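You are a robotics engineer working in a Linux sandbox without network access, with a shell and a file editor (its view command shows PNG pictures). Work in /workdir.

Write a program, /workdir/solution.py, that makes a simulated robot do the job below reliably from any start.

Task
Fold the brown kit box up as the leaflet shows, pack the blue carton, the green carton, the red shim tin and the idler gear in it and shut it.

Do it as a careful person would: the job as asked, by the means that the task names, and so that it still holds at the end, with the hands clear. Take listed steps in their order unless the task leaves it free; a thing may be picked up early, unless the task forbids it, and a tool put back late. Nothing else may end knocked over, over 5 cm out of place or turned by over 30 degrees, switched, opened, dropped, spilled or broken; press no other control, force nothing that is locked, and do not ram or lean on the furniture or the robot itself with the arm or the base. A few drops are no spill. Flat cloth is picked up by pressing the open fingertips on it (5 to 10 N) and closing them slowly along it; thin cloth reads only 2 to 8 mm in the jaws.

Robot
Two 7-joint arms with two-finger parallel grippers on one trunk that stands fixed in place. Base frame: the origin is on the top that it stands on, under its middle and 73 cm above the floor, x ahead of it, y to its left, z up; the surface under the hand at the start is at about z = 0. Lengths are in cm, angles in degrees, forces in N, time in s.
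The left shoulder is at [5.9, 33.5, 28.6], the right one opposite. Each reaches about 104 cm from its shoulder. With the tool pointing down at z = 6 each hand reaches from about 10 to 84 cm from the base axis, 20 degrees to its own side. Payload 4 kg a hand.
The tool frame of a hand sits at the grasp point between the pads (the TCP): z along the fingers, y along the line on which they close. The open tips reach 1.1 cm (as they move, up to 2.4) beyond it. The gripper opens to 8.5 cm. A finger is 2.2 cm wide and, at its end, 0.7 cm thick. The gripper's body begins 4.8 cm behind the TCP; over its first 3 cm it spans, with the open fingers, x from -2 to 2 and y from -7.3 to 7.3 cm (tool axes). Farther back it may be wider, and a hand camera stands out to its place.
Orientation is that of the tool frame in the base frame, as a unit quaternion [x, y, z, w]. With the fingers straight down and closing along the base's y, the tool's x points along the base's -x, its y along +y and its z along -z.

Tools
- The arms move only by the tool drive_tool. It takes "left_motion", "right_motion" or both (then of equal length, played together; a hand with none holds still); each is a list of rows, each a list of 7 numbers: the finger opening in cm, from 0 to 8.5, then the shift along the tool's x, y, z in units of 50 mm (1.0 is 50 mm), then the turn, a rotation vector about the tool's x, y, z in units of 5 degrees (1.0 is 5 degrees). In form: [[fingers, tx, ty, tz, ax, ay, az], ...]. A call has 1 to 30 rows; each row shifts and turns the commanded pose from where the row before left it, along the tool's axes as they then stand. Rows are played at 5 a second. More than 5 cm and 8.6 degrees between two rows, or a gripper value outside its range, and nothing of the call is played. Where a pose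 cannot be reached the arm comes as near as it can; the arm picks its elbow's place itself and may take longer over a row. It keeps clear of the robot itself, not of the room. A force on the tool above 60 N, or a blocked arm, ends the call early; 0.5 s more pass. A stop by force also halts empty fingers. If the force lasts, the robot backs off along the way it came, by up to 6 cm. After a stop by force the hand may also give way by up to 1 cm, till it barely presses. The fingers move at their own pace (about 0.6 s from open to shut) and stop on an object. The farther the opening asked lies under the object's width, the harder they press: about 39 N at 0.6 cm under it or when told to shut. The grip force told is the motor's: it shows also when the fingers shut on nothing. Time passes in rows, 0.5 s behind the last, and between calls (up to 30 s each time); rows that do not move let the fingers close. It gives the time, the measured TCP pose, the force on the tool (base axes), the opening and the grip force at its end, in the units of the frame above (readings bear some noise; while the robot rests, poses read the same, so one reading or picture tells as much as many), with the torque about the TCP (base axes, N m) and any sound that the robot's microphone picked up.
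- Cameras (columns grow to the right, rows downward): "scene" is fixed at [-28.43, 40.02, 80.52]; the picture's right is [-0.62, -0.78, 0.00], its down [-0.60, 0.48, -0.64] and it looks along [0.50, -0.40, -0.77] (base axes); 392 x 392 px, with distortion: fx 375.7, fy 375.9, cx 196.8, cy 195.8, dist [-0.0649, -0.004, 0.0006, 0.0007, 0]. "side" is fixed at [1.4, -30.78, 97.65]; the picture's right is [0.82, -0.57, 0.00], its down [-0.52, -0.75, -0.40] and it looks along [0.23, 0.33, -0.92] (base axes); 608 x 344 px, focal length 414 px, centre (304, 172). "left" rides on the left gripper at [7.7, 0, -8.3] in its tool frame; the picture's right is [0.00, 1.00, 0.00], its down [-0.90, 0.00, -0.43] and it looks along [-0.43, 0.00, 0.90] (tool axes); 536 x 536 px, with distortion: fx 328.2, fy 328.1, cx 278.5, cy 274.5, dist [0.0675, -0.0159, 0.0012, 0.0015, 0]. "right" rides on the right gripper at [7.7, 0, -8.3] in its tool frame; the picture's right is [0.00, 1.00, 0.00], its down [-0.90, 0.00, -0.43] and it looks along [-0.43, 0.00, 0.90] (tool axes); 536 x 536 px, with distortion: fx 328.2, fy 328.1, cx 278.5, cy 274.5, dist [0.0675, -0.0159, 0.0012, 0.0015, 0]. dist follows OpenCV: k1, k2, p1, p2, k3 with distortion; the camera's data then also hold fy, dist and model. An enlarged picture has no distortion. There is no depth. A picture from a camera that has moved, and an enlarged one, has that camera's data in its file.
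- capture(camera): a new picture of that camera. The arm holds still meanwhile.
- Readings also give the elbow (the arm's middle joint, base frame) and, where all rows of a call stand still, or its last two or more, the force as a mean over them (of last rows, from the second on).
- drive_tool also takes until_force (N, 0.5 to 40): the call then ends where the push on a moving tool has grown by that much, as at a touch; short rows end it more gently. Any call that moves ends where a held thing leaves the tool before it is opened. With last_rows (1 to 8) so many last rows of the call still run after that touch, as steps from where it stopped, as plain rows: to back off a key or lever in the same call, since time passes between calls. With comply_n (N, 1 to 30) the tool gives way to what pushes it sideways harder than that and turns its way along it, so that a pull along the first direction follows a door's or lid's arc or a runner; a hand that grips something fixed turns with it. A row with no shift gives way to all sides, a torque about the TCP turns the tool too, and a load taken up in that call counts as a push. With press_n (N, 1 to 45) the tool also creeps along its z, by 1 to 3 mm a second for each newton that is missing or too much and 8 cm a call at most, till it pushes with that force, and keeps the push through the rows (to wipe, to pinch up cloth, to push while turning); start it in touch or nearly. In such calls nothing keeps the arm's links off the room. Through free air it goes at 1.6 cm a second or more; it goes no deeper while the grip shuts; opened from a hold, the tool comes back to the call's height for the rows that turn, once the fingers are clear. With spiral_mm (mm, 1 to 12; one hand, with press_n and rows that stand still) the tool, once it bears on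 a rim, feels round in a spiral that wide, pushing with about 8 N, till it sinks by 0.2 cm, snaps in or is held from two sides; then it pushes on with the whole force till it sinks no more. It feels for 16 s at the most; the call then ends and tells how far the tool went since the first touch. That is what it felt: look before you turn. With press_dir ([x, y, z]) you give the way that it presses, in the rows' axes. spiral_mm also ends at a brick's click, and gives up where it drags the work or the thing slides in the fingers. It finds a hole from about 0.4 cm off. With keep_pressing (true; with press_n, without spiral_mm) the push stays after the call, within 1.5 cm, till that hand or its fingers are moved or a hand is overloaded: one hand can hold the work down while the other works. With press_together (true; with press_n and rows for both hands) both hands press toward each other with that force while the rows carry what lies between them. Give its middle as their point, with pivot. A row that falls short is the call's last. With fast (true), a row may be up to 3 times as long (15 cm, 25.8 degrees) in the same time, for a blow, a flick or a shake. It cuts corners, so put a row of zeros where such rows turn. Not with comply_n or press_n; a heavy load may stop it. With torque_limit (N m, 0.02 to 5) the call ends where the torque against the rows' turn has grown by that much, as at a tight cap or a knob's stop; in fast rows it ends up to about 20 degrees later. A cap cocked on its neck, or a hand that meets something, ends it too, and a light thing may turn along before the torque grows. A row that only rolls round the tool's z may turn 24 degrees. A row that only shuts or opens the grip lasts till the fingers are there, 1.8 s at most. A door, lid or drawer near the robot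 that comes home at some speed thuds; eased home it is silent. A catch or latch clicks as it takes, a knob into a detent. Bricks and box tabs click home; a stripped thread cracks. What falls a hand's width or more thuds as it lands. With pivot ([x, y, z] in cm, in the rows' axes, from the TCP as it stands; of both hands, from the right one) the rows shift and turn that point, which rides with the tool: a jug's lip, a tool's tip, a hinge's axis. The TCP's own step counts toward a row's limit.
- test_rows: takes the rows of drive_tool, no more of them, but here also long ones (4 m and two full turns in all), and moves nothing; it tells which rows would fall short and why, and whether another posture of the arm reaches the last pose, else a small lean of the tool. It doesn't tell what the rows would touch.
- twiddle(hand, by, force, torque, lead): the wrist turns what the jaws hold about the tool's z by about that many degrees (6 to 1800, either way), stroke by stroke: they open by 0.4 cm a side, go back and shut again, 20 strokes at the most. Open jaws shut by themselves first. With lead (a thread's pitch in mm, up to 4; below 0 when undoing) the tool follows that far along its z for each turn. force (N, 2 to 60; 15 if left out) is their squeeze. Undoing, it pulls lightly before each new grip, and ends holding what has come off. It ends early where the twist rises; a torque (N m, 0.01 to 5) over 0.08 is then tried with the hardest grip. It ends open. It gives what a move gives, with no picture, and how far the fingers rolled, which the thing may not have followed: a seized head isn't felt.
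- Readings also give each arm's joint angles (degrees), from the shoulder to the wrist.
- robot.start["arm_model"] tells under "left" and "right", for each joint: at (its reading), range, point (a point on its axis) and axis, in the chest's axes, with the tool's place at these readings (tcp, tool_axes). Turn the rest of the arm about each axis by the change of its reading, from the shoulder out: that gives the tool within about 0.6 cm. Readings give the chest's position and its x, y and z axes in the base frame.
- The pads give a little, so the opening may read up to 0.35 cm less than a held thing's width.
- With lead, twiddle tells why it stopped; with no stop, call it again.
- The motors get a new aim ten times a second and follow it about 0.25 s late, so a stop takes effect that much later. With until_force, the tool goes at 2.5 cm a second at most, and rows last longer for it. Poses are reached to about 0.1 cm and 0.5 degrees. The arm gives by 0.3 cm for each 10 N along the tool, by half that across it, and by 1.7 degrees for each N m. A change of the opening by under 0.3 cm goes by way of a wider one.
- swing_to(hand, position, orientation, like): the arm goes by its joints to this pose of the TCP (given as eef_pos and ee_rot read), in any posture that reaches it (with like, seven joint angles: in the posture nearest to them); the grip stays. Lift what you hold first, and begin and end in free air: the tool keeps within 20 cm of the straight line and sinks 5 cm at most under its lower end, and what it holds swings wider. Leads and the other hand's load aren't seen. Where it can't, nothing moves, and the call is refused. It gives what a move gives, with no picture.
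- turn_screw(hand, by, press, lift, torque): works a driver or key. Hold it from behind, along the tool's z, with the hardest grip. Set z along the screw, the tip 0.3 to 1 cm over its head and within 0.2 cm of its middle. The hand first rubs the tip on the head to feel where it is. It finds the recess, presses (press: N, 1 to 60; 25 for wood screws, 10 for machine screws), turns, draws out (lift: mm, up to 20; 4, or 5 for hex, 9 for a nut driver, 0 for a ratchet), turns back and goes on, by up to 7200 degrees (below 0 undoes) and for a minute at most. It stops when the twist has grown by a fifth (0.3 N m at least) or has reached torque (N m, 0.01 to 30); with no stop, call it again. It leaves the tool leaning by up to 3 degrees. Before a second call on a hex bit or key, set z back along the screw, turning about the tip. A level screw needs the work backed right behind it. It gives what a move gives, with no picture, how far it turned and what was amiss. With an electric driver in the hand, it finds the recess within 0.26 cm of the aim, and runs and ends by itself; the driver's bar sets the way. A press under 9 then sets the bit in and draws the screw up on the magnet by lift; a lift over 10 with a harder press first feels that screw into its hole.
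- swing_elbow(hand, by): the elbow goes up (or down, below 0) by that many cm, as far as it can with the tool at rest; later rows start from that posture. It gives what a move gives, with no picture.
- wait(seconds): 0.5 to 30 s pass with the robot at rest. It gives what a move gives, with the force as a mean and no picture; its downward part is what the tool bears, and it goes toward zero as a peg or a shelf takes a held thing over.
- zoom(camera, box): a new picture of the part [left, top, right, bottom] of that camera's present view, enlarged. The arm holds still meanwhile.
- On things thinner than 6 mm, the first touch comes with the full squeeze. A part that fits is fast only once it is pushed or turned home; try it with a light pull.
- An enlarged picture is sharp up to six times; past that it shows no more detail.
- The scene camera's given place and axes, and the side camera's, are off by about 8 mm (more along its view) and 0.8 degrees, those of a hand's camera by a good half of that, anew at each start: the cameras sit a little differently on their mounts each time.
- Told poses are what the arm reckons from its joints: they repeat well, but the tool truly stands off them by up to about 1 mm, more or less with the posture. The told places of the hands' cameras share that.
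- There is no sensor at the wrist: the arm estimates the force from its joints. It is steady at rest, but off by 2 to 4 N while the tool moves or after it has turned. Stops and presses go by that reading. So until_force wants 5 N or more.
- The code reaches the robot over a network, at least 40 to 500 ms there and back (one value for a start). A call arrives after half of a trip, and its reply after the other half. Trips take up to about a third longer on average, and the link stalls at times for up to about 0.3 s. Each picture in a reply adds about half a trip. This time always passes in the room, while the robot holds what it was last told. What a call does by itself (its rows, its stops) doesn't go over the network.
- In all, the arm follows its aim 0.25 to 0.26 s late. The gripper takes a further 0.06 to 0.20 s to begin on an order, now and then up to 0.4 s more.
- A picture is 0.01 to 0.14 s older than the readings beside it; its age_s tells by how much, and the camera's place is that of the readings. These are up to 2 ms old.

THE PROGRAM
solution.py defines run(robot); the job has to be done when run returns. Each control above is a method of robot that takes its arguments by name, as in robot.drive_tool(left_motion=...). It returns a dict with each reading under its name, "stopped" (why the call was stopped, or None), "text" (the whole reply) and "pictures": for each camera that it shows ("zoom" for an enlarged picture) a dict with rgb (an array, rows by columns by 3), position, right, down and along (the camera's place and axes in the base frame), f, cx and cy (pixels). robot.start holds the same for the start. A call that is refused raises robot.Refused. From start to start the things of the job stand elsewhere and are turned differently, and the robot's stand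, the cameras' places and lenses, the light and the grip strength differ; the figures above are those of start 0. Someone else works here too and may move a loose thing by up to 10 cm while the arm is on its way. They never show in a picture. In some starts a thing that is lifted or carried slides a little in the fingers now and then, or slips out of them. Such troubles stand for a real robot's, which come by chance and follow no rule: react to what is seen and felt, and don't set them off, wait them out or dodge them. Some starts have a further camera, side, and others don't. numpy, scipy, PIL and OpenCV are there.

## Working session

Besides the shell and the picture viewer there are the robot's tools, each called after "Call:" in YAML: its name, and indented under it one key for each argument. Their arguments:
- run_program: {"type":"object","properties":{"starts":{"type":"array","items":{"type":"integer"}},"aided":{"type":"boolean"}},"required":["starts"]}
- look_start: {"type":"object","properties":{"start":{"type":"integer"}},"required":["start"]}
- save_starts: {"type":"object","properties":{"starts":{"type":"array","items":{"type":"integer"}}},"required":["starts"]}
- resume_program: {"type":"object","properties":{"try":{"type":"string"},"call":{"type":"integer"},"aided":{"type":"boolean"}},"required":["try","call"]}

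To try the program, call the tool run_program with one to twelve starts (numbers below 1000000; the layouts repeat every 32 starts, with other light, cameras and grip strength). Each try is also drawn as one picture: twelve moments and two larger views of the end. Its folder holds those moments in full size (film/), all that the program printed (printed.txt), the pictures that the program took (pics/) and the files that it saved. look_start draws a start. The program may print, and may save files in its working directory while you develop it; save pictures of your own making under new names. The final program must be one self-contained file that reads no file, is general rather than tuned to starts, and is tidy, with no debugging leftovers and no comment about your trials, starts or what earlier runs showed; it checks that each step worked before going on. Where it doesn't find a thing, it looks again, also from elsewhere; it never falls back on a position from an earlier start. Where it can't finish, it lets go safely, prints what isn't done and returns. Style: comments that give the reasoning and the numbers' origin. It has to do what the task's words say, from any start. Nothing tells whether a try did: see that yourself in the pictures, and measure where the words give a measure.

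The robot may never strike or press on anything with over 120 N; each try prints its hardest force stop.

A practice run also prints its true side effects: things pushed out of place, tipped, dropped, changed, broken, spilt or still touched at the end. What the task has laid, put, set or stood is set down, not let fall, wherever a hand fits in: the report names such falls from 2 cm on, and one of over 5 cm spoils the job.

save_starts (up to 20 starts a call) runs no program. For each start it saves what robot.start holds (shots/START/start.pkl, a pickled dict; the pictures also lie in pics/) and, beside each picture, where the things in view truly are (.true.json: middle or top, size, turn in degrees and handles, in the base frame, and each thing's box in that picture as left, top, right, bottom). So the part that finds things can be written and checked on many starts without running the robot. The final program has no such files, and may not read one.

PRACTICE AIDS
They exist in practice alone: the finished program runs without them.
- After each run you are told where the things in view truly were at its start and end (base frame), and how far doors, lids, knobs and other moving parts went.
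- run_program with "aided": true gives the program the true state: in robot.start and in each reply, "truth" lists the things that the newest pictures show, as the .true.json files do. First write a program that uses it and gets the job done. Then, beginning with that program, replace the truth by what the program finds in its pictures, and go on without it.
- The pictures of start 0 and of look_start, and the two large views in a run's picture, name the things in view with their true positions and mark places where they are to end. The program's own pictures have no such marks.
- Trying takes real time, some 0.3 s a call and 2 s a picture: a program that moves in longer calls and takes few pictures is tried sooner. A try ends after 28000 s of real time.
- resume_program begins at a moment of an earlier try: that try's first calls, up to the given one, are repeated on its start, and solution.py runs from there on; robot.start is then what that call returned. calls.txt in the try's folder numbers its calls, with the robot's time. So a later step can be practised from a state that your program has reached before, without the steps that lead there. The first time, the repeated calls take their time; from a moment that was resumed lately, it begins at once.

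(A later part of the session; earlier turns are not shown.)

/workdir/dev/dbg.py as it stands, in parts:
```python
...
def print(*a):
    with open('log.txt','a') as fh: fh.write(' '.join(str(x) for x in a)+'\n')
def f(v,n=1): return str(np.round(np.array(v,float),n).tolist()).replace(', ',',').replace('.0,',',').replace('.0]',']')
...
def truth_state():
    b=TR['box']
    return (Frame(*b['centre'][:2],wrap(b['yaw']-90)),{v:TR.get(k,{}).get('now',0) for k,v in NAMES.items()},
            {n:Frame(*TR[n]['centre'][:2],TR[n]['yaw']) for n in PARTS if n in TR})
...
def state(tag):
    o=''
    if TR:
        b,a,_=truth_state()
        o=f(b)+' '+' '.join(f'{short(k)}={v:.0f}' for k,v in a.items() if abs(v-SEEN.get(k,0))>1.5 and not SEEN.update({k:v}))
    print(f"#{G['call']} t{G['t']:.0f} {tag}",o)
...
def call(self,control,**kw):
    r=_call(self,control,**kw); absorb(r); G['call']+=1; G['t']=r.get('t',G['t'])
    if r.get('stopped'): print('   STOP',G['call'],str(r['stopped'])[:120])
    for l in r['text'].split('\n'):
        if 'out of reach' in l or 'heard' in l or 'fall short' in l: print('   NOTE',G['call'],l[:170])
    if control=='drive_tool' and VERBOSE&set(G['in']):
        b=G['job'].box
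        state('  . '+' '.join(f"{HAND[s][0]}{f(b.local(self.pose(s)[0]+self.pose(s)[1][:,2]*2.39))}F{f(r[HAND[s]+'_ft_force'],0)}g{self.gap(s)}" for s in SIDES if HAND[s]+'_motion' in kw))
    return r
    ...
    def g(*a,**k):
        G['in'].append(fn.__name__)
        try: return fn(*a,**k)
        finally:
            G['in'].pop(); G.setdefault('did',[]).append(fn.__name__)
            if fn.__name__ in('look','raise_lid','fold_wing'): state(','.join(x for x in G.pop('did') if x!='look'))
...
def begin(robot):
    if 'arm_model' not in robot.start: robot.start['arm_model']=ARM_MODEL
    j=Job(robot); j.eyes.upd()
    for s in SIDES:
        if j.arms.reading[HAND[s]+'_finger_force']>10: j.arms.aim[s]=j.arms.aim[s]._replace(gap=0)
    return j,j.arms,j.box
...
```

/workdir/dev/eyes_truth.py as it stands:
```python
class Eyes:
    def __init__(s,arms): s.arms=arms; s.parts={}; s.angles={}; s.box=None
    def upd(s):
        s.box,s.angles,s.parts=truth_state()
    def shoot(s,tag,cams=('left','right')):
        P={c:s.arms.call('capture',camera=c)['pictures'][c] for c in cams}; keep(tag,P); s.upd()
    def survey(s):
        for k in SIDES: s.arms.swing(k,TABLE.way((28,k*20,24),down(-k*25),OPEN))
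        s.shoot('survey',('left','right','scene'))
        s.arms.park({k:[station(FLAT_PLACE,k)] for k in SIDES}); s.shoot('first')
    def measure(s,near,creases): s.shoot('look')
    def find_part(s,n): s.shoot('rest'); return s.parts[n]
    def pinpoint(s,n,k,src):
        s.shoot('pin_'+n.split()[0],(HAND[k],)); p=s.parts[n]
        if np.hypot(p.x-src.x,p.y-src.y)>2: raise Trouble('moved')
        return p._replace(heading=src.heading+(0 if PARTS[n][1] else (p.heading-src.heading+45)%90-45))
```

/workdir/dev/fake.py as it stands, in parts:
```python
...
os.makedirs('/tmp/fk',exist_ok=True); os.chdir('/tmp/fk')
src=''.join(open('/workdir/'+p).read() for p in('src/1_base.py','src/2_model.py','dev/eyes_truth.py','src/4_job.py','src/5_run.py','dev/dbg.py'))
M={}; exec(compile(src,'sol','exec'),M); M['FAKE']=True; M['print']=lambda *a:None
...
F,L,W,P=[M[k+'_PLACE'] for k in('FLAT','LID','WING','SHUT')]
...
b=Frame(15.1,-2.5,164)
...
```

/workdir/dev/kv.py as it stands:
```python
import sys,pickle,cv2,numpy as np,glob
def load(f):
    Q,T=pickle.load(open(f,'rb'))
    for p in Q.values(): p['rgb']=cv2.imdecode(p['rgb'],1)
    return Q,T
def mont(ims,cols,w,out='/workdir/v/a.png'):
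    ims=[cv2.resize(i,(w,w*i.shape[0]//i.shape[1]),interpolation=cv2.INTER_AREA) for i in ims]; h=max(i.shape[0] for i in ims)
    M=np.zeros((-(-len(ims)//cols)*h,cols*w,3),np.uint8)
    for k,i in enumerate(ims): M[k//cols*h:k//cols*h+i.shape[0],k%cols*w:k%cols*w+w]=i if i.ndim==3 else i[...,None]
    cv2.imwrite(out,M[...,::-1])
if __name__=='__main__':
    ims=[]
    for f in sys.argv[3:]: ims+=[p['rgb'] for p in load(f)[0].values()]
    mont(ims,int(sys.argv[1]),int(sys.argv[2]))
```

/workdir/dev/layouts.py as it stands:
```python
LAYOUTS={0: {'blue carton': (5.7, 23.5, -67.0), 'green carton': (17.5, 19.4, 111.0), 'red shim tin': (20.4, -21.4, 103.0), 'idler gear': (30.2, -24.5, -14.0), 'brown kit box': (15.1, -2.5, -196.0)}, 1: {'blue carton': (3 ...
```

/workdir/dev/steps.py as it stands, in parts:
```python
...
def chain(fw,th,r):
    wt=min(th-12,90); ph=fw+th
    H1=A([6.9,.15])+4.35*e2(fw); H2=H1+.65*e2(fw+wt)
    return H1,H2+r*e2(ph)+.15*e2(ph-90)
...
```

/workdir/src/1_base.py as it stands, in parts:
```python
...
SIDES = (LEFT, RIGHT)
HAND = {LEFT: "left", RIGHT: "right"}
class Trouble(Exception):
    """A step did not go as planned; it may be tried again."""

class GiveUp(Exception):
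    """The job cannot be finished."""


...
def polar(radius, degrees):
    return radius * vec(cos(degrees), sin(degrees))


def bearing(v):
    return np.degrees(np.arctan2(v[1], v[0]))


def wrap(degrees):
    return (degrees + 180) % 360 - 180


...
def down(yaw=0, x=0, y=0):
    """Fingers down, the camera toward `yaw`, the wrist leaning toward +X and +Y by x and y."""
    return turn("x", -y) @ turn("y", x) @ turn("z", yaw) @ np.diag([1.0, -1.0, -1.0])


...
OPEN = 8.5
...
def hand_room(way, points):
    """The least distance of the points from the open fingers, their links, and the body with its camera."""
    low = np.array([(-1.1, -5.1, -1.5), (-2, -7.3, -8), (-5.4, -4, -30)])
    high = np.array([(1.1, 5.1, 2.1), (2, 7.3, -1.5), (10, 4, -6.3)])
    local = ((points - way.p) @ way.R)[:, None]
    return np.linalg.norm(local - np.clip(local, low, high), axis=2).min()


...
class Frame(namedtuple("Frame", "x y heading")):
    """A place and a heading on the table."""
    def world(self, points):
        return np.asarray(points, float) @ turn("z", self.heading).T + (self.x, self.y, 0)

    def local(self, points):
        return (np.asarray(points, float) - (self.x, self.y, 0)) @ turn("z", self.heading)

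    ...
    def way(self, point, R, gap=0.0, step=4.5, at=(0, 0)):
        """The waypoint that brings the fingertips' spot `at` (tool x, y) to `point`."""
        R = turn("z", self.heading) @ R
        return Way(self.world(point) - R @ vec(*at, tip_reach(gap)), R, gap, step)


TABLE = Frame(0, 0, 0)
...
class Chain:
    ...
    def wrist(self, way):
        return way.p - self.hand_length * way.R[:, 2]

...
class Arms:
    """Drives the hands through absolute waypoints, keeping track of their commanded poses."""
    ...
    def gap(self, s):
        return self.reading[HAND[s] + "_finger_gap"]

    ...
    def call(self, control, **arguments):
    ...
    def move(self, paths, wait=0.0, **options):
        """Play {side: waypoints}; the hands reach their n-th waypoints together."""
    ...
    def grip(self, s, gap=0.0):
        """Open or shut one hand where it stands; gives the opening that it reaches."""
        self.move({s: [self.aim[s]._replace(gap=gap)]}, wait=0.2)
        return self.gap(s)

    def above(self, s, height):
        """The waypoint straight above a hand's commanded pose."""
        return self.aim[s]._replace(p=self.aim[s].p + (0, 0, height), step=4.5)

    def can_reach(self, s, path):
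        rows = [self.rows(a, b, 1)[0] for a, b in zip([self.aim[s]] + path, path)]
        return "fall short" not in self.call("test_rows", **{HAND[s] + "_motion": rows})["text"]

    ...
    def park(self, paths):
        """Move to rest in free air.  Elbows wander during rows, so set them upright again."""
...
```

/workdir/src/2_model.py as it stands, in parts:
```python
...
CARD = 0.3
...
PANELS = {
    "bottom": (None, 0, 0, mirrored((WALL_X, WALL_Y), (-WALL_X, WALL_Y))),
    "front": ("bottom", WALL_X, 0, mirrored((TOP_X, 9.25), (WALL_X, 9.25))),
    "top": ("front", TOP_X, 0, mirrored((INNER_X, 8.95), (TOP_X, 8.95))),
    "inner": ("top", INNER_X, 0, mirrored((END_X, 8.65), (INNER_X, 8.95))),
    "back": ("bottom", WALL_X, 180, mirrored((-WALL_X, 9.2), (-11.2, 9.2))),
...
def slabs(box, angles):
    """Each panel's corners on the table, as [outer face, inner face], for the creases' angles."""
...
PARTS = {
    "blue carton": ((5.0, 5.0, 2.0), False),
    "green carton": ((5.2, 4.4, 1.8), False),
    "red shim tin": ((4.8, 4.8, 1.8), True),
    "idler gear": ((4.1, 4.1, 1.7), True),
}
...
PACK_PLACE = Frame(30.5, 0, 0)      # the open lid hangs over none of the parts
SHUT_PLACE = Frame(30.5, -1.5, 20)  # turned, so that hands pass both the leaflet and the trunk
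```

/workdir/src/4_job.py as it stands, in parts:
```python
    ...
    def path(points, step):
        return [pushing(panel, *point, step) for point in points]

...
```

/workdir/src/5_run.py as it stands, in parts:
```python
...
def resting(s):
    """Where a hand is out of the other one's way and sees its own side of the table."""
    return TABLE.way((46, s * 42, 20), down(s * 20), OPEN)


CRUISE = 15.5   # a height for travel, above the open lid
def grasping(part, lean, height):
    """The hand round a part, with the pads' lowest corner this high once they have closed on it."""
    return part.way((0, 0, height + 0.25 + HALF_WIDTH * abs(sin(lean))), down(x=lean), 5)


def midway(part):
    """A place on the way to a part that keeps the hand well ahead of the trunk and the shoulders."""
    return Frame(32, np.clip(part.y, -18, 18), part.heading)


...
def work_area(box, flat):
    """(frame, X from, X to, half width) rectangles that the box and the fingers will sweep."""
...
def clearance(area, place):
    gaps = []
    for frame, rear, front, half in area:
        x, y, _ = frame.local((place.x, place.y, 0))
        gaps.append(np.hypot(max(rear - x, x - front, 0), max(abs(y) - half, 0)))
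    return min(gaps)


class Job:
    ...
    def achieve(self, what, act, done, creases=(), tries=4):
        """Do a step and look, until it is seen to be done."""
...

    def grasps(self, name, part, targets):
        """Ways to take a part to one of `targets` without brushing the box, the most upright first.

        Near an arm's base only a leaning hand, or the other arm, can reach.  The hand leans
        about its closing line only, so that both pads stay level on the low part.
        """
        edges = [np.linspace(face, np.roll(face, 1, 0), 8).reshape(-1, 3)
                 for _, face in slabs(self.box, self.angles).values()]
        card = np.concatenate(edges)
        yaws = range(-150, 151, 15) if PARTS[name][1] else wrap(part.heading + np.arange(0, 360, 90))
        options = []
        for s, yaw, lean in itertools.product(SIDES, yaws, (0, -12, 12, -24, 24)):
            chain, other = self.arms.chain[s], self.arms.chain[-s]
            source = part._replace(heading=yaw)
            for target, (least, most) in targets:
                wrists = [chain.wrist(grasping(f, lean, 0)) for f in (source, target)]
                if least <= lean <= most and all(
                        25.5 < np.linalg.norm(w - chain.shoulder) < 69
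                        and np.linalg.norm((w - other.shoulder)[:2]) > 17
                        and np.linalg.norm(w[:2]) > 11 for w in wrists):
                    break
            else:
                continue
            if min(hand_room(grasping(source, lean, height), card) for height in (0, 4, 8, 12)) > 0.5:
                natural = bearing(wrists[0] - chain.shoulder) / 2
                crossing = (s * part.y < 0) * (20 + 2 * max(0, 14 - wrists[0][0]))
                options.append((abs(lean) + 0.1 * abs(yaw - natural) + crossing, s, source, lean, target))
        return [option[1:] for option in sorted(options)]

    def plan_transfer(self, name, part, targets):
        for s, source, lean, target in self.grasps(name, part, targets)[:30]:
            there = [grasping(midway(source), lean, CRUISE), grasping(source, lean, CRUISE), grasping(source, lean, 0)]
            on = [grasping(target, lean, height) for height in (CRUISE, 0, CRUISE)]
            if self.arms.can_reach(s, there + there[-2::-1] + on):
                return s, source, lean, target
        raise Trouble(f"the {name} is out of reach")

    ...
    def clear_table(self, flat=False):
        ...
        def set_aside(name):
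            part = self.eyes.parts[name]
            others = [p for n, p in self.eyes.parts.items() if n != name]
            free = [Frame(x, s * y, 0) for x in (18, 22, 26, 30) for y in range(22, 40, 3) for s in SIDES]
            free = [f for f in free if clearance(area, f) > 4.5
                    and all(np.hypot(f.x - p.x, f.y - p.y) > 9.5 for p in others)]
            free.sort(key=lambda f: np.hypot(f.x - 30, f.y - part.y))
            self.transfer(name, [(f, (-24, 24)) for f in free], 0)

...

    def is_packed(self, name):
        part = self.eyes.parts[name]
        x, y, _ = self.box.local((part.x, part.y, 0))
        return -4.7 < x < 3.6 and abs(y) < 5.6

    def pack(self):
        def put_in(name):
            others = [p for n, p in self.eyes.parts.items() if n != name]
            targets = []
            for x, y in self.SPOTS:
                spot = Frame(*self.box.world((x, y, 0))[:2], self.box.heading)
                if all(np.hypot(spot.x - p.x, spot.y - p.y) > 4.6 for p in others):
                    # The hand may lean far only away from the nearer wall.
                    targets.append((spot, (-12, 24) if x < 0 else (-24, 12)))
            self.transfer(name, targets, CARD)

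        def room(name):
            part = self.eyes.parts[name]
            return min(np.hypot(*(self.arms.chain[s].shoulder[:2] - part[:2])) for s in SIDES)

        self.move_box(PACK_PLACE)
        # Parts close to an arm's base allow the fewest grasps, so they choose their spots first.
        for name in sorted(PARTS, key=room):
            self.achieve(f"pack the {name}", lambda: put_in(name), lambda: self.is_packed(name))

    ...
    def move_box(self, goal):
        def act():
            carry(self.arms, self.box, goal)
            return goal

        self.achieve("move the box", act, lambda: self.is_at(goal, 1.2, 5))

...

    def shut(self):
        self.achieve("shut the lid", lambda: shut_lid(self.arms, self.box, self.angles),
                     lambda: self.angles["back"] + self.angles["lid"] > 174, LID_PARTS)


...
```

Call:
run_program:
  starts: [25]
  aided: true

```text
start 25: the program ran to its end; ended at 41 s after 156 calls; force stops 0; side effects: none; picture: runs/050_start25/film.png
truly, at the start (base frame, cm): brown kit box middle [21.2, -4.7, 0.2], turned 82.0 degrees; blue carton middle [26.1, -29.7, 1.0], turned 64.0 degrees; brown kit box inside top [21.0, -4.7, 0.3], turned 82.0 degrees; green carton middle [-0.1, -23.8, 0.9], turned 98.0 degrees; red shim tin middle [18.1, 18.5, 0.9], turned 104.0 degrees; idler gear middle [7.8, 15.0, 0.9], turned -94.0 degrees; brown kit box left front ear middle [28.8, -17.2, 0.2], turned to -0.0 degrees (shut 90.0, open 0.0); brown kit box inner wall middle [35.1, -6.6, 0.2], turned to -0.0 degrees (shut 90.0, open 0.0); brown kit box right front ear middle [31.9, 5.2, 0.2], turned to -0.0 degrees (shut 90.0, open 0.0); brown kit box wall top middle [32.6, -6.3, 0.2],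 turned to -0.0 degrees (shut 90.0, open 0.0); brown kit box front wall middle [30.2, -6.0, 0.2], turned to -0.0 degrees (shut 90.0, open 0.0); brown kit box left side middle [19.6, -15.9, 0.2], turned to 0.0 degrees (shut 90.0, open 0.0)
truly, at the end (base frame, cm): brown kit box middle [21.2, -4.7, 0.2], turned 82.0 degrees; blue carton middle [26.1, -29.7, 1.0], turned 64.0 degrees; brown kit box inside top [21.0, -4.7, 0.3], turned 82.0 degrees; green carton middle [-0.1, -23.8, 0.9], turned 98.0 degrees; red shim tin middle [18.1, 18.5, 0.9], turned 104.0 degrees; idler gear middle [7.8, 15.0, 0.9], turned -94.0 degrees; brown kit box left front ear middle [28.8, -17.2, 0.2], turned to -0.0 degrees (shut 90.0, open 0.0); brown kit box inner wall middle [35.1, -6.6, 0.2], turned to -0.0 degrees (shut 90.0, open 0.0); brown kit box left side middle [19.6, -15.9, 0.2], turned to 0.0 degrees (shut 90.0, open 0.0); brown kit box wall top middle [32.6, -6.3, 0.2], turned to -0.0 degrees (shut 90.0, open 0.0); brown kit box front wall middle [30.2, -6.0, 0.2], turned to -0.0 degrees (shut 90.0, open 0.0); brown kit box right front ear middle [31.9, 5.2, 0.2], turned to -0.0 degrees (shut 90.0, open 0.0)
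truly, parts that move: brown kit box left front ear turns from 90 (shut) to 0 (open) degrees: -0 at the start, -0 to -0 on the way, -0 at the end; brown kit box inner wall turns from 90 (shut) to 0 (open) degrees: -0 at the start, -0 to -0 on the way, -0 at the end; brown kit box right front ear turns from 90 (shut) to 0 (open) degrees: -0 at the start, -0 to -0 on the way, -0 at the end; brown kit box wall top turns from 90 (shut) to 0 (open) degrees: -0 at the start, -0 to -0 on the way, -0 at the end; brown kit box front wall turns from 90 (shut) to 0 (open) degrees: -0 at the start, -0 to -0 on the way, -0 at the end; brown kit box left side turns from 90 (shut) to 0 (open) degrees: 0 at the start, 0 to 0 on the way, 0 at the end; brown kit box right side turns from 90 (shut) to 0 (open) degrees: 0 at the start, 0 to 0 on the way, 0 at the end; brown kit box right back ear turns from 90 (shut) to 0 (open) degrees: 0 at the start, 0 to 0 on the way, 0 at the end
```

```bash
cd /workdir && ./lga 170
```

```text
00:40:36
== 050_start25
0 b(6,24)NONE#3 g*(18,19)X21/0#1 r*(20,-21)30/12#1
3 b(18,28)X12/12#1 g*(32,19)-5/0#1 i*(23,-15)60/0#1
4 b(8,-20)X-25/-12#2
5 b*(26,-20)-8/12#1
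6 g(16,-19)X-9/0#1
7 g(24,-30)X-56/0#1
8 b(18,-19)X-30/0#1 r(16,32)X-15/12#2
9 b*(37,-13)-58/0#1
10 g(11,-23)X58/12#2
11 g*(9,-15)NONE#0 i(0,20)-120/24#1
12 r*(22,17)-15/12#1
13 g(11,-19)X-108/-12#1
14 b*(26,-18)-10/12#1 g(18,-28)X-17/12#1
15 g*(19,-16)X-95/0#1 i(15,36)X-15/24#1
16 g(0,-22)123/24#1 r(4,22)X135/-24#6 i(14,16)X45/0#1
17 b*(25,24)-40/12#1 g(17,32)X-19/12#1 r*(19,-23)15/24#1 i*(27,-16)60/0#1
18 g(18,-20)X-56/0#1
19 g(9,-24)X73/12#2 i(21,23)X45/0#1
20 b*(6,-18)X-117/-12#1
22 i(12,25)X-45/12#2
23 g(15,-29)X11/24#1 i(10,23)X-30/12#1
24 g(13,-25)X1/24#1
25 g(-0,-24)NONE#4 i*(8,15)X60/0#1
26 g*(25,-18)35/12#1
27 b(12,-24)X84/12#2 r(10,18)X15/12#1
28 b(1,-17)145/24#1 g(13,-23)X23/12#1 i(24,30)X30/0#1
30 g(15,-27)X32/12#1
31 b(18,-17)X-8/0#1 g(8,-23)X86/12#3
#11 t21 end [21.2,-4.7,-8] 
wall 120
```

```bash
cd /workdir && sed -i 's/(0, -12, 12, -24, 24)):/(0, -12, 12, -24, 24, -32, 32, -40, 40)):/' src/5_run.py && cat > dev/x.py <<'E'
def experiment(robot):
    j,arms,box=begin(robot); Arms.call=_call
    j.eyes.box=PACK_PLACE; j.eyes.angles={**{k:90 for k in PANELS},'bottom':0,'back':40,'lid':0,'flap':45}
    def cr(s,path):
        rows=[arms.rows(a,b,1)[0] for a,b in zip([arms.aim[s]]+path,path)]
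        t=arms.call("test_rows",**{HAND[s]+"_motion":rows})["text"]; w=path[2]
        print('  ',s,f(bearing(w.R[:,0]),0),f(arms.chain[s].wrist(w),0),re.sub('would|the |hand|degrees.*','',t[t.find('fall short'):])[:90] if 'fall short' in t else 'OK')
        return False
    arms.can_reach=cr; g=j.grasps; j.grasps=lambda *a:g(*a)[:9]
    for k,n in((0,'blue carton'),(11,'green carton'),(25,'green carton')):
        p=Frame(*LAYOUTS[k][n]); print(k,f(p)); T=[(Frame(26,np.sign(p.y)*22,0),(-40,40))]
        if k==11: a=j.eyes.angles; j.eyes.angles={}
        try: j.plan_transfer(n,p,T)
        except Trouble: pass
        if k==11: j.eyes.angles=a
E
./mk truth "dev/layouts.py dev/x.py"; python3 dev/kv.py 4 400 runs/050*/k01* runs/050*/k03*
```

```text
(no output)
```

Call:
resume_program:
  try: "050_start25"
  call: 11
  aided: true

```text
start 25: the program ran to its end; ended at 22 s after 10 calls; force stops 0; side effects: none; picture: runs/051_start25/film.png
truly, at the start (base frame, cm): brown kit box middle [21.2, -4.7, 0.2], turned 82.0 degrees; blue carton middle [26.1, -29.7, 1.0], turned 64.0 degrees; brown kit box inside top [21.0, -4.7, 0.3], turned 82.0 degrees; green carton middle [-0.1, -23.8, 0.9], turned 98.0 degrees; red shim tin middle [18.1, 18.5, 0.9], turned 104.0 degrees; idler gear middle [7.8, 15.0, 0.9], turned -94.0 degrees; brown kit box left front ear middle [28.8, -17.2, 0.2], turned to -0.0 degrees (shut 90.0, open 0.0); brown kit box inner wall middle [35.1, -6.6, 0.2], turned to -0.0 degrees (shut 90.0, open 0.0); brown kit box right front ear middle [31.9, 5.2, 0.2], turned to -0.0 degrees (shut 90.0, open 0.0); brown kit box wall top middle [32.6, -6.3, 0.2], turned to -0.0 degrees (shut 90.0, open 0.0); brown kit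 box front wall middle [30.2, -6.0, 0.2], turned to -0.0 degrees (shut 90.0, open 0.0); brown kit box left side middle [19.6, -15.9, 0.2], turned to 0.0 degrees (shut 90.0, open 0.0)
truly, at the end (base frame, cm): brown kit box middle [21.2, -4.7, 0.2], turned 82.0 degrees; blue carton middle [26.1, -29.7, 1.0], turned 64.0 degrees; brown kit box inside top [21.0, -4.7, 0.3], turned 82.0 degrees; green carton middle [-0.1, -23.8, 0.9], turned 98.0 degrees; red shim tin middle [18.1, 18.5, 0.9], turned 104.0 degrees; idler gear middle [7.8, 15.0, 0.9], turned -94.0 degrees; brown kit box left front ear middle [28.8, -17.2, 0.2], turned to -0.0 degrees (shut 90.0, open 0.0); brown kit box inner wall middle [35.1, -6.6, 0.2], turned to -0.0 degrees (shut 90.0, open 0.0); brown kit box left side middle [19.6, -15.9, 0.2], turned to 0.0 degrees (shut 90.0, open 0.0); brown kit box wall top middle [32.6, -6.3, 0.2], turned to -0.0 degrees (shut 90.0, open 0.0); brown kit box front wall middle [30.2, -6.0, 0.2], turned to -0.0 degrees (shut 90.0, open 0.0); brown kit box right front ear middle [31.9, 5.2, 0.2], turned to -0.0 degrees (shut 90.0, open 0.0)
truly, parts that move: brown kit box left front ear turns from 90 (shut) to 0 (open) degrees: -0 at the start, -0 to -0 on the way, -0 at the end; brown kit box inner wall turns from 90 (shut) to 0 (open) degrees: -0 at the start, -0 to -0 on the way, -0 at the end; brown kit box right front ear turns from 90 (shut) to 0 (open) degrees: -0 at the start, -0 to -0 on the way, -0 at the end; brown kit box wall top turns from 90 (shut) to 0 (open) degrees: -0 at the start, -0 to -0 on the way, -0 at the end; brown kit box front wall turns from 90 (shut) to 0 (open) degrees: -0 at the start, -0 to -0 on the way, -0 at the end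; brown kit box left side turns from 90 (shut) to 0 (open) degrees: 0 at the start, 0 to 0 on the way, 0 at the end; brown kit box right side turns from 90 (shut) to 0 (open) degrees: 0 at the start, 0 to 0 on the way, 0 at the end; brown kit box right back ear turns from 90 (shut) to 0 (open) degrees: 0 at the start, 0 to 0 on the way, 0 at the end
```

```bash
cd /workdir && ./lga 170
```

```text
00:42:09
== 051_start25
0 [5.7,23.5,-67]
   1 -157.0 [-14,15,26] fall short: row 5 (row 5: arm  meet robot's body; short by 24.8 cm and 0.0 
   -1 23.0 [25,32,26] fall short: row 1, 2, 3, 4, 5, 6 (row 1: joint 6 at its end (1 is at shoulder); short by 4
   -1 -157.0 [-7,18,31] fall short: row 1, 2, 3, 4, 5, 6 (row 1: arm  meet robot's body; short by 4.5 cm and 10.0 
   -1 -157.0 [-10,17,29] fall short: row 1, 2, 3, 4, 5, 6 (row 1: arm  meet robot's body; short by 4.7 cm and 10.0 
   -1 -157.0 [-14,15,26] fall short: row 1, 2, 3, 4, 5, 6 (row 1: arm  meet robot's body; short by 4.5 cm and 10.0 
11 [9.3,-15,-42]
25 [-0.1,-23.8,98]
   1 -82.0 [-1,-17,33] fall short: row 2, 3, 4, 5 (row 2: arm  meet other arm; short by 11.2 cm and 0.0 
   -1 -172.0 [-21,-27,26] fall short: row 1, 2, 3, 4, 5, 6 (row 1: joint 4 at its end (1 is at shoulder); short by 1
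   1 98.0 [-1,-17,33] fall short: row 2, 3, 4 (row 2: arm  meet robot's body; short by 1.0 cm and 0.0 
   1 -172.0 [-13,-26,31] fall short: row 1, 2, 3, 4, 5, 6 (row 1: arm  meet robot's body; short by 12.4 cm and 33.0
   1 -172.0 [-17,-26,29] fall short: row 1, 2, 3, 4, 5, 6 (row 1: arm  meet robot's body; short by 13.4 cm and 37.0
#0 t0 end [21.2,-4.7,-8] 
wall 44
```

View /workdir/v/a.png

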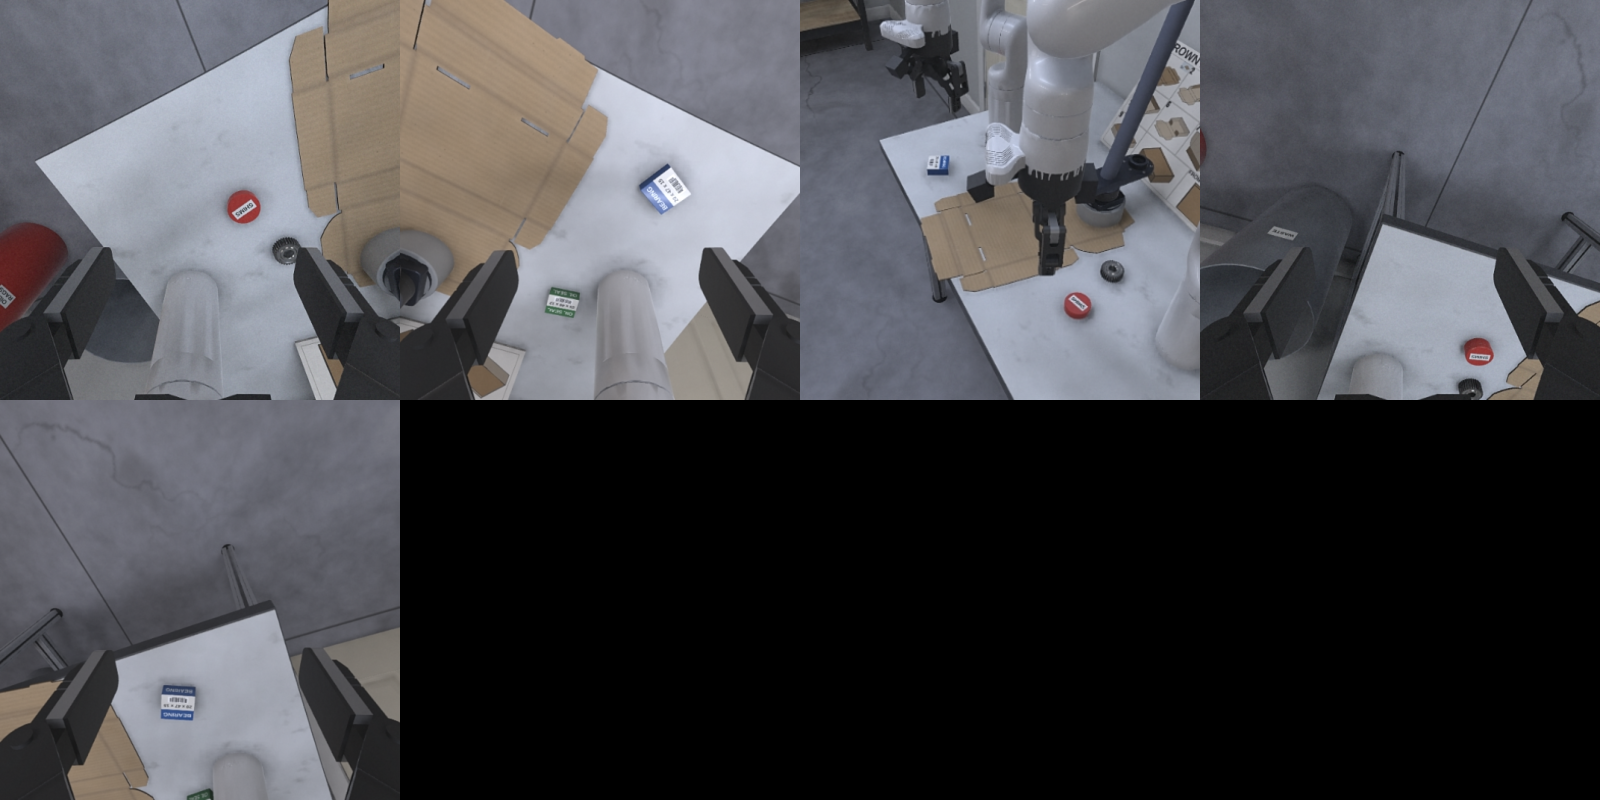

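```bash
cd /workdir && python3 - <<'E'
s=open('src/5_run.py').read()
a=s.index('    def grasps'); b=s.index('    def is_packed')
s=s[:a]+'''    def others(self, name):
        return [part for other, part in self.eyes.parts.items() if other != name]

    def obstacles(self, name):
        """Points along the raised panels' edges and round the other parts."""
        points = [np.linspace(face, np.roll(face, 1, 0), 8).reshape(-1, 3)
                  for _, face in slabs(self.box, self.angles).values()]
        points += [part.world([(*polar(2.6, a), 1.8) for a in range(0, 360, 30)]) for part in self.others(name)]
        points = np.concatenate(points)
        return points[points[:, 2] > 1]

    def grasps(self, name, part, targets, square):
        """Ways to take a part to one of `targets` without brushing anything, the most upright first.

        Near an arm's base only a leaning hand, or the other arm, can reach.  The hand leans
        about its closing line only, so that both pads stay level on the low part.  Unless it
        must be taken `square`, a carton may at need be taken by its corners.
        """
        obstacles, is_round = self.obstacles(name), PARTS[name][1]
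        yaws = [] if is_round else [(wrap(part.heading + a), 0) for a in range(0, 360, 90)]
        if is_round or not square:
            yaws += [(yaw, 0 if is_round else 100) for yaw in range(-150, 151, 10)]
        options = []
        for s, (yaw, cost), lean in itertools.product(SIDES, yaws, (0, -12, 12, -24, 24, 32)):
            chain, other = self.arms.chain[s], self.arms.chain[-s]
            source = part._replace(heading=yaw)

            def has_room(frame):
                wrist = chain.wrist(grasping(frame, lean, 0))
                return (25.5 < np.linalg.norm(wrist - chain.shoulder) < 69 and wrist[0] > -12
                        and np.linalg.norm((wrist - other.shoulder)[:2]) > 17 and np.linalg.norm(wrist[:2]) > 11)

            suited = (frame for frame, (least, most) in targets if least <= lean <= most and has_room(frame))
            target = has_room(source) and next(suited, None)
            if target and min(hand_room(grasping(source, lean, z), obstacles) for z in (0, 4, 8, 12)) > 0.3:
                wrist = chain.wrist(grasping(source, lean, 0))
                cost += abs(lean) + 0.1 * abs(yaw - bearing(wrist - chain.shoulder) / 2)
                if s * part.y < 0:
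                    cost += 20 + 2 * max(0, 14 - wrist[0])
                options.append((cost, s, source, lean, target))
        return [option[1:] for option in sorted(options)]

    def plan_transfer(self, name, targets, square):
        for s, source, lean, target in self.grasps(name, self.eyes.parts[name], targets, square)[:30]:
            there = [grasping(midway(source), lean, CRUISE), grasping(source, lean, CRUISE), grasping(source, lean, 0)]
            on = [grasping(target, lean, height) for height in (CRUISE, 0, CRUISE)]
            if self.arms.can_reach(s, there + there[-2::-1] + on):
                return s, source, lean, target
        raise OutOfReach(f"the {name} is out of reach")

    def transfer(self, name, targets, into_box):
        """Pick a part up and set it down at the first that suits of (frame, range of leans)."""
        arms, floor = self.arms, CARD * into_box
        self.eyes.find_part(name)
        arms.park({s: [resting(s)] for s in SIDES})
        s, source, lean, target = self.plan_transfer(name, targets, square=into_box)

        def at(frame, height, gap, step=4.5):
            return grasping(frame, lean, height)._replace(gap=gap, step=step)

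        arms.move({s: [at(midway(source), CRUISE, OPEN), at(source, CRUISE, OPEN), at(source, 5, OPEN)]}, wait=0.2)
        back = [at(source, 5, 0, 2.5), at(source, CRUISE, 0), at(midway(source), CRUISE, 0)]
        try:
            # A last look from right above: the part may have been moved meanwhile.
            source = self.eyes.pinpoint(name, s, source)
            arms.move({s: [at(source, 3, OPEN), at(source, 1.8, OPEN)]})
            arms.move({s: [at(source, 0, OPEN, 0.5)]}, until_force=12)
            length, breadth, _ = PARTS[name][0]
            width = arms.grip(s)
            if not breadth - 0.6 < width < (length if into_box else np.hypot(length, breadth)) + 0.5:
                raise Trouble(f"the {name} is not squarely in the fingers")
        except Trouble:
            arms.grip(s, OPEN)
            arms.move({s: [way._replace(gap=OPEN) for way in back]})
            raise
        arms.move({s: back + [at(target, CRUISE, 0), at(target, floor + 1.8, 0, 3)]})
        if arms.gap(s) < 1.5:
            raise Trouble(f"the {name} slipped out")
        # The part may have slid down in the fingers, so feel for the ground.
        arms.move({s: [at(target, floor, 0, 0.4)]}, until_force=8)
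        arms.grip(s, min(arms.gap(s) + 1.1, OPEN))
        arms.move({s: [arms.above(s, CRUISE)]})
        self.eyes.parts[name] = target

    def set_aside(self, name, area):
        part = self.eyes.parts[name]
        free = [Frame(x, s * y, 0) for x in (22, 26, 30) for y in range(22, 40, 3) for s in SIDES]
        free = [f for f in free if clearance(area, f) > 4.5
                and all(np.hypot(f.x - p.x, f.y - p.y) > 9.5 for p in self.others(name))]
        free.sort(key=lambda f: np.hypot(f.x - 30, f.y - part.y))
        self.transfer(name, [(f, (-24, 32)) for f in free], into_box=False)

    def clear_table(self, flat=False):
        """Set aside the parts that lie where the blank or the folding fingers will pass."""
        area = work_area(self.box, flat)
        for name, (size, is_round) in PARTS.items():
            radius = size[0] / 2 if is_round else np.hypot(*size[:2]) / 2
            self.achieve(f"set the {name} aside", lambda: self.set_aside(name, area),
                         lambda: clearance(area, self.eyes.parts[name]) > radius)

'''+s[b:]
s=s.replace('''            others = [p for n, p in self.eyes.parts.items() if n != name]
            targets = []''','''            targets = []''').replace("> 4.6 for p in others)","> 4.6 for p in self.others(name))")
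s=s.replace('''            self.transfer(name, targets, CARD)
''','''            try:
                self.transfer(name, targets, into_box=True)
            except OutOfReach:
                self.set_aside(name, work_area(self.box, flat=False))
''')
s=s.replace('''"""Where a hand is out of the other one's way and sees its own side of the table."""
    return TABLE.way((46, s * 42, 20), down(s * 20), OPEN)''','''"""Where a hand is out of the other one's way."""
    return TABLE.way((46, s * 42, 20), down(), OPEN)''')
s=s.replace("lambda: self.is_packed(name))","lambda: self.is_packed(name), tries=6)")
s=s.replace('''    def shut(self):
''','''    def shut(self):
        self.move_box(SHUT_PLACE)
''')
open('src/5_run.py','w').write(s)
s=open('src/1_base.py').read()
s=s.replace('''class GiveUp''','''class OutOfReach(Trouble):
    """No hand can take a part the way that was asked."""


class GiveUp''').replace("(-1.1, -5.1, -1.5)","(-1.1, -5.3, -1.5)").replace("(1.1, 5.1, 2.1)","(1.1, 5.3, 2.1)")
open('src/1_base.py','w').write(s)
s=open('dev/eyes_truth.py').read().replace("s.shoot('rest'); ",""); open('dev/eyes_truth.py','w').write(s)
E
cat > dev/x.py <<'E'
def experiment(robot):
    j,arms,box=begin(robot); Arms.call=_call
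    j.eyes.box=PACK_PLACE; j.eyes.angles={**{k:90 for k in PANELS},'bottom':0,'back':40,'lid':0,'flap':45}
    def cr(s,path):
        rows=[arms.rows(a,b,1)[0] for a,b in zip([arms.aim[s]]+path,path)]
        t=arms.call("test_rows",**{HAND[s]+"_motion":rows})["text"]; w=path[2]
        print('  ',s,f(bearing(w.R[:,0]),0),f(arms.chain[s].wrist(w),0),re.sub('would|the |hand|degrees.*','',t[t.find('fall short'):])[:90] if 'fall short' in t else 'OK')
        return False
    arms.can_reach=cr; g=j.grasps; j.grasps=lambda *a:g(*a)[:10]
    for k,n in((0,'blue carton'),(25,'green carton')):
        j.eyes.parts={n:Frame(*LAYOUTS[k][n]) for n in PARTS}; p=j.eyes.parts[n]; print(k,f(p)); T=[(Frame(26,np.sign(p.y)*22,0),(-40,40))]
        try: j.plan_transfer(n,T,False)
        except Trouble: pass
E
./mk truth "dev/layouts.py dev/x.py"
```

```text
(no output)
```

Call:
resume_program:
  try: "050_start25"
  call: 11
  aided: true

```text
start 25: the program ran to its end; ended at 23 s after 20 calls; force stops 0; side effects: none; picture: runs/052_start25/film.png
truly, at the start (base frame, cm): brown kit box middle [21.2, -4.7, 0.2], turned 82.0 degrees; blue carton middle [26.1, -29.7, 1.0], turned 64.0 degrees; brown kit box inside top [21.0, -4.7, 0.3], turned 82.0 degrees; green carton middle [-0.1, -23.8, 0.9], turned 98.0 degrees; red shim tin middle [18.1, 18.5, 0.9], turned 104.0 degrees; idler gear middle [7.8, 15.0, 0.9], turned -94.0 degrees; brown kit box left front ear middle [28.8, -17.2, 0.2], turned to -0.0 degrees (shut 90.0, open 0.0); brown kit box inner wall middle [35.1, -6.6, 0.2], turned to -0.0 degrees (shut 90.0, open 0.0); brown kit box right front ear middle [31.9, 5.2, 0.2], turned to -0.0 degrees (shut 90.0, open 0.0); brown kit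 box wall top middle [32.6, -6.3, 0.2], turned to -0.0 degrees (shut 90.0, open 0.0); brown kit box front wall middle [30.2, -6.0, 0.2], turned to -0.0 degrees (shut 90.0, open 0.0); brown kit box left side middle [19.6, -15.9, 0.2], turned to 0.0 degrees (shut 90.0, open 0.0)
truly, at the end (base frame, cm): brown kit box middle [21.2, -4.7, 0.2], turned 82.0 degrees; blue carton middle [26.1, -29.7, 1.0], turned 64.0 degrees; brown kit box inside top [21.0, -4.7, 0.3], turned 82.0 degrees; green carton middle [-0.1, -23.8, 0.9], turned 98.0 degrees; red shim tin middle [18.1, 18.5, 0.9], turned 104.0 degrees; idler gear middle [7.8, 15.0, 0.9], turned -94.0 degrees; brown kit box left front ear middle [28.8, -17.2, 0.2], turned to -0.0 degrees (shut 90.0, open 0.0); brown kit box inner wall middle [35.1, -6.6, 0.2], turned to -0.0 degrees (shut 90.0, open 0.0); brown kit box left side middle [19.6, -15.9, 0.2], turned to 0.0 degrees (shut 90.0, open 0.0); brown kit box wall top middle [32.6, -6.3, 0.2], turned to -0.0 degrees (shut 90.0, open 0.0); brown kit box front wall middle [30.2, -6.0, 0.2], turned to -0.0 degrees (shut 90.0, open 0.0); brown kit box right front ear middle [31.9, 5.2, 0.2], turned to -0.0 degrees (shut 90.0, open 0.0)
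truly, parts that move: brown kit box left front ear turns from 90 (shut) to 0 (open) degrees: -0 at the start, -0 to -0 on the way, -0 at the end; brown kit box inner wall turns from 90 (shut) to 0 (open) degrees: -0 at the start, -0 to -0 on the way, -0 at the end; brown kit box right front ear turns from 90 (shut) to 0 (open) degrees: -0 at the start, -0 to -0 on the way, -0 at the end; brown kit box wall top turns from 90 (shut) to 0 (open) degrees: -0 at the start, -0 to -0 on the way, -0 at the end; brown kit box front wall turns from 90 (shut) to 0 (open) degrees: -0 at the start, -0 to -0 on the way, -0 at the end; brown kit box left side turns from 90 (shut) to 0 (open) degrees: 0 at the start, 0 to 0 on the way, 0 at the end
```

```bash
cd /workdir && ./lga 170
```

```text
00:43:36
== 052_start25
0 [5.7,23.5,-67]
   -1 -157.0 [-7,18,31] fall short: row 1, 2, 3, 4, 5, 6 (row 1: arm  meet robot's body; short by 4.5 cm and 10.0 
   -1 -157.0 [-10,17,29] fall short: row 1, 2, 3, 4, 5, 6 (row 1: arm  meet robot's body; short by 4.7 cm and 10.0 
   1 -130.0 [-6,10,29] OK
   -1 -10.0 [19,21,31] fall short: row 2, 3, 4 (row 2: arm  meet robot's body; short by 2.5 cm and 0.0 
   -1 -20.0 [18,19,31] fall short: row 2, 3, 4 (row 2: arm  meet robot's body; short by 1.4 cm and 0.0 
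   -1 -30.0 [17,17,31] fall short: row 3, 4 (row 3: arm  meet robot's body; short by 14.9 cm and 0.0 
   -1 -40.0 [16,15,31] OK
   -1 10.0 [23,27,29] fall short: row 2, 3, 4 (row 2: arm  meet other arm; short by 4.5 cm and 0.0 
   -1 0.0 [23,24,29] fall short: row 2, 3, 4 (row 2: arm  meet robot's body; short by 3.1 cm and 0.0 
   -1 -10.0 [23,20,29] fall short: row 2, 3, 4 (row 2: arm  meet robot's body; short by 2.1 cm and 0.0 
25 [-0.1,-23.8,98]
   1 -82.0 [-1,-17,33] fall short: row 2, 3, 4, 5 (row 2: arm  meet other arm; short by 11.2 cm and 0.0 
   1 98.0 [-1,-17,33] fall short: row 2, 3, 4 (row 2: arm  meet robot's body; short by 1.0 cm and 0.0 
   -1 120.0 [-9,-9,29] OK
   -1 130.0 [-11,-10,29] OK
   1 30.0 [12,-17,31] fall short: row 2, 3, 4, 5 (row 2: arm  meet other arm; short by 5.1 cm and 0.0 
   1 20.0 [16,-18,29] fall short: row 2, 3, 4, 5 (row 2: arm  meet other arm; short by 5.8 cm and 0.0 
   1 30.0 [15,-15,29] fall short: row 2, 3, 4 (row 2: arm  meet other arm; short by 4.2 cm and 0.0 
   1 40.0 [10,-15,31] fall short: row 2, 3, 4 (row 2: arm  meet other arm; short by 3.5 cm and 0.0 
   1 40.0 [13,-13,29] fall short: row 2, 3, 4 (row 2: arm  meet other arm; short by 2.3 cm and 0.0 
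   1 -100.0 [1,-17,33] fall short: row 2, 3, 4, 5 (row 2: arm  meet other arm; short by 13.0 cm and 0.0 
#0 t0 end [21.2,-4.7,-8] 
wall 33
```

```bash
cd /workdir && python3 - <<'E'
s=open('dev/dbg.py').read()
s=s.replace("b,a,_=truth_state()\n        o=","b,a,P=truth_state()\n        for n,p in P.items():\n            if n in SEEN and np.hypot(p.x-SEEN[n].x,p.y-SEEN[n].y)>2.2: tag+=f' [{n[0]}{f(b.local((p.x,p.y,0))[:2] if np.hypot(p.x-b.x,p.y-b.y)<9 else p[:2])}]'\n            SEEN[n]=p\n        o=")
s=s.replace(" or 'fall short' in l","")
open('dev/dbg.py','w').write(s)
E
./mk truth; python3 dev/fake.py | tail -1
```

```text
310.8000000000003
```

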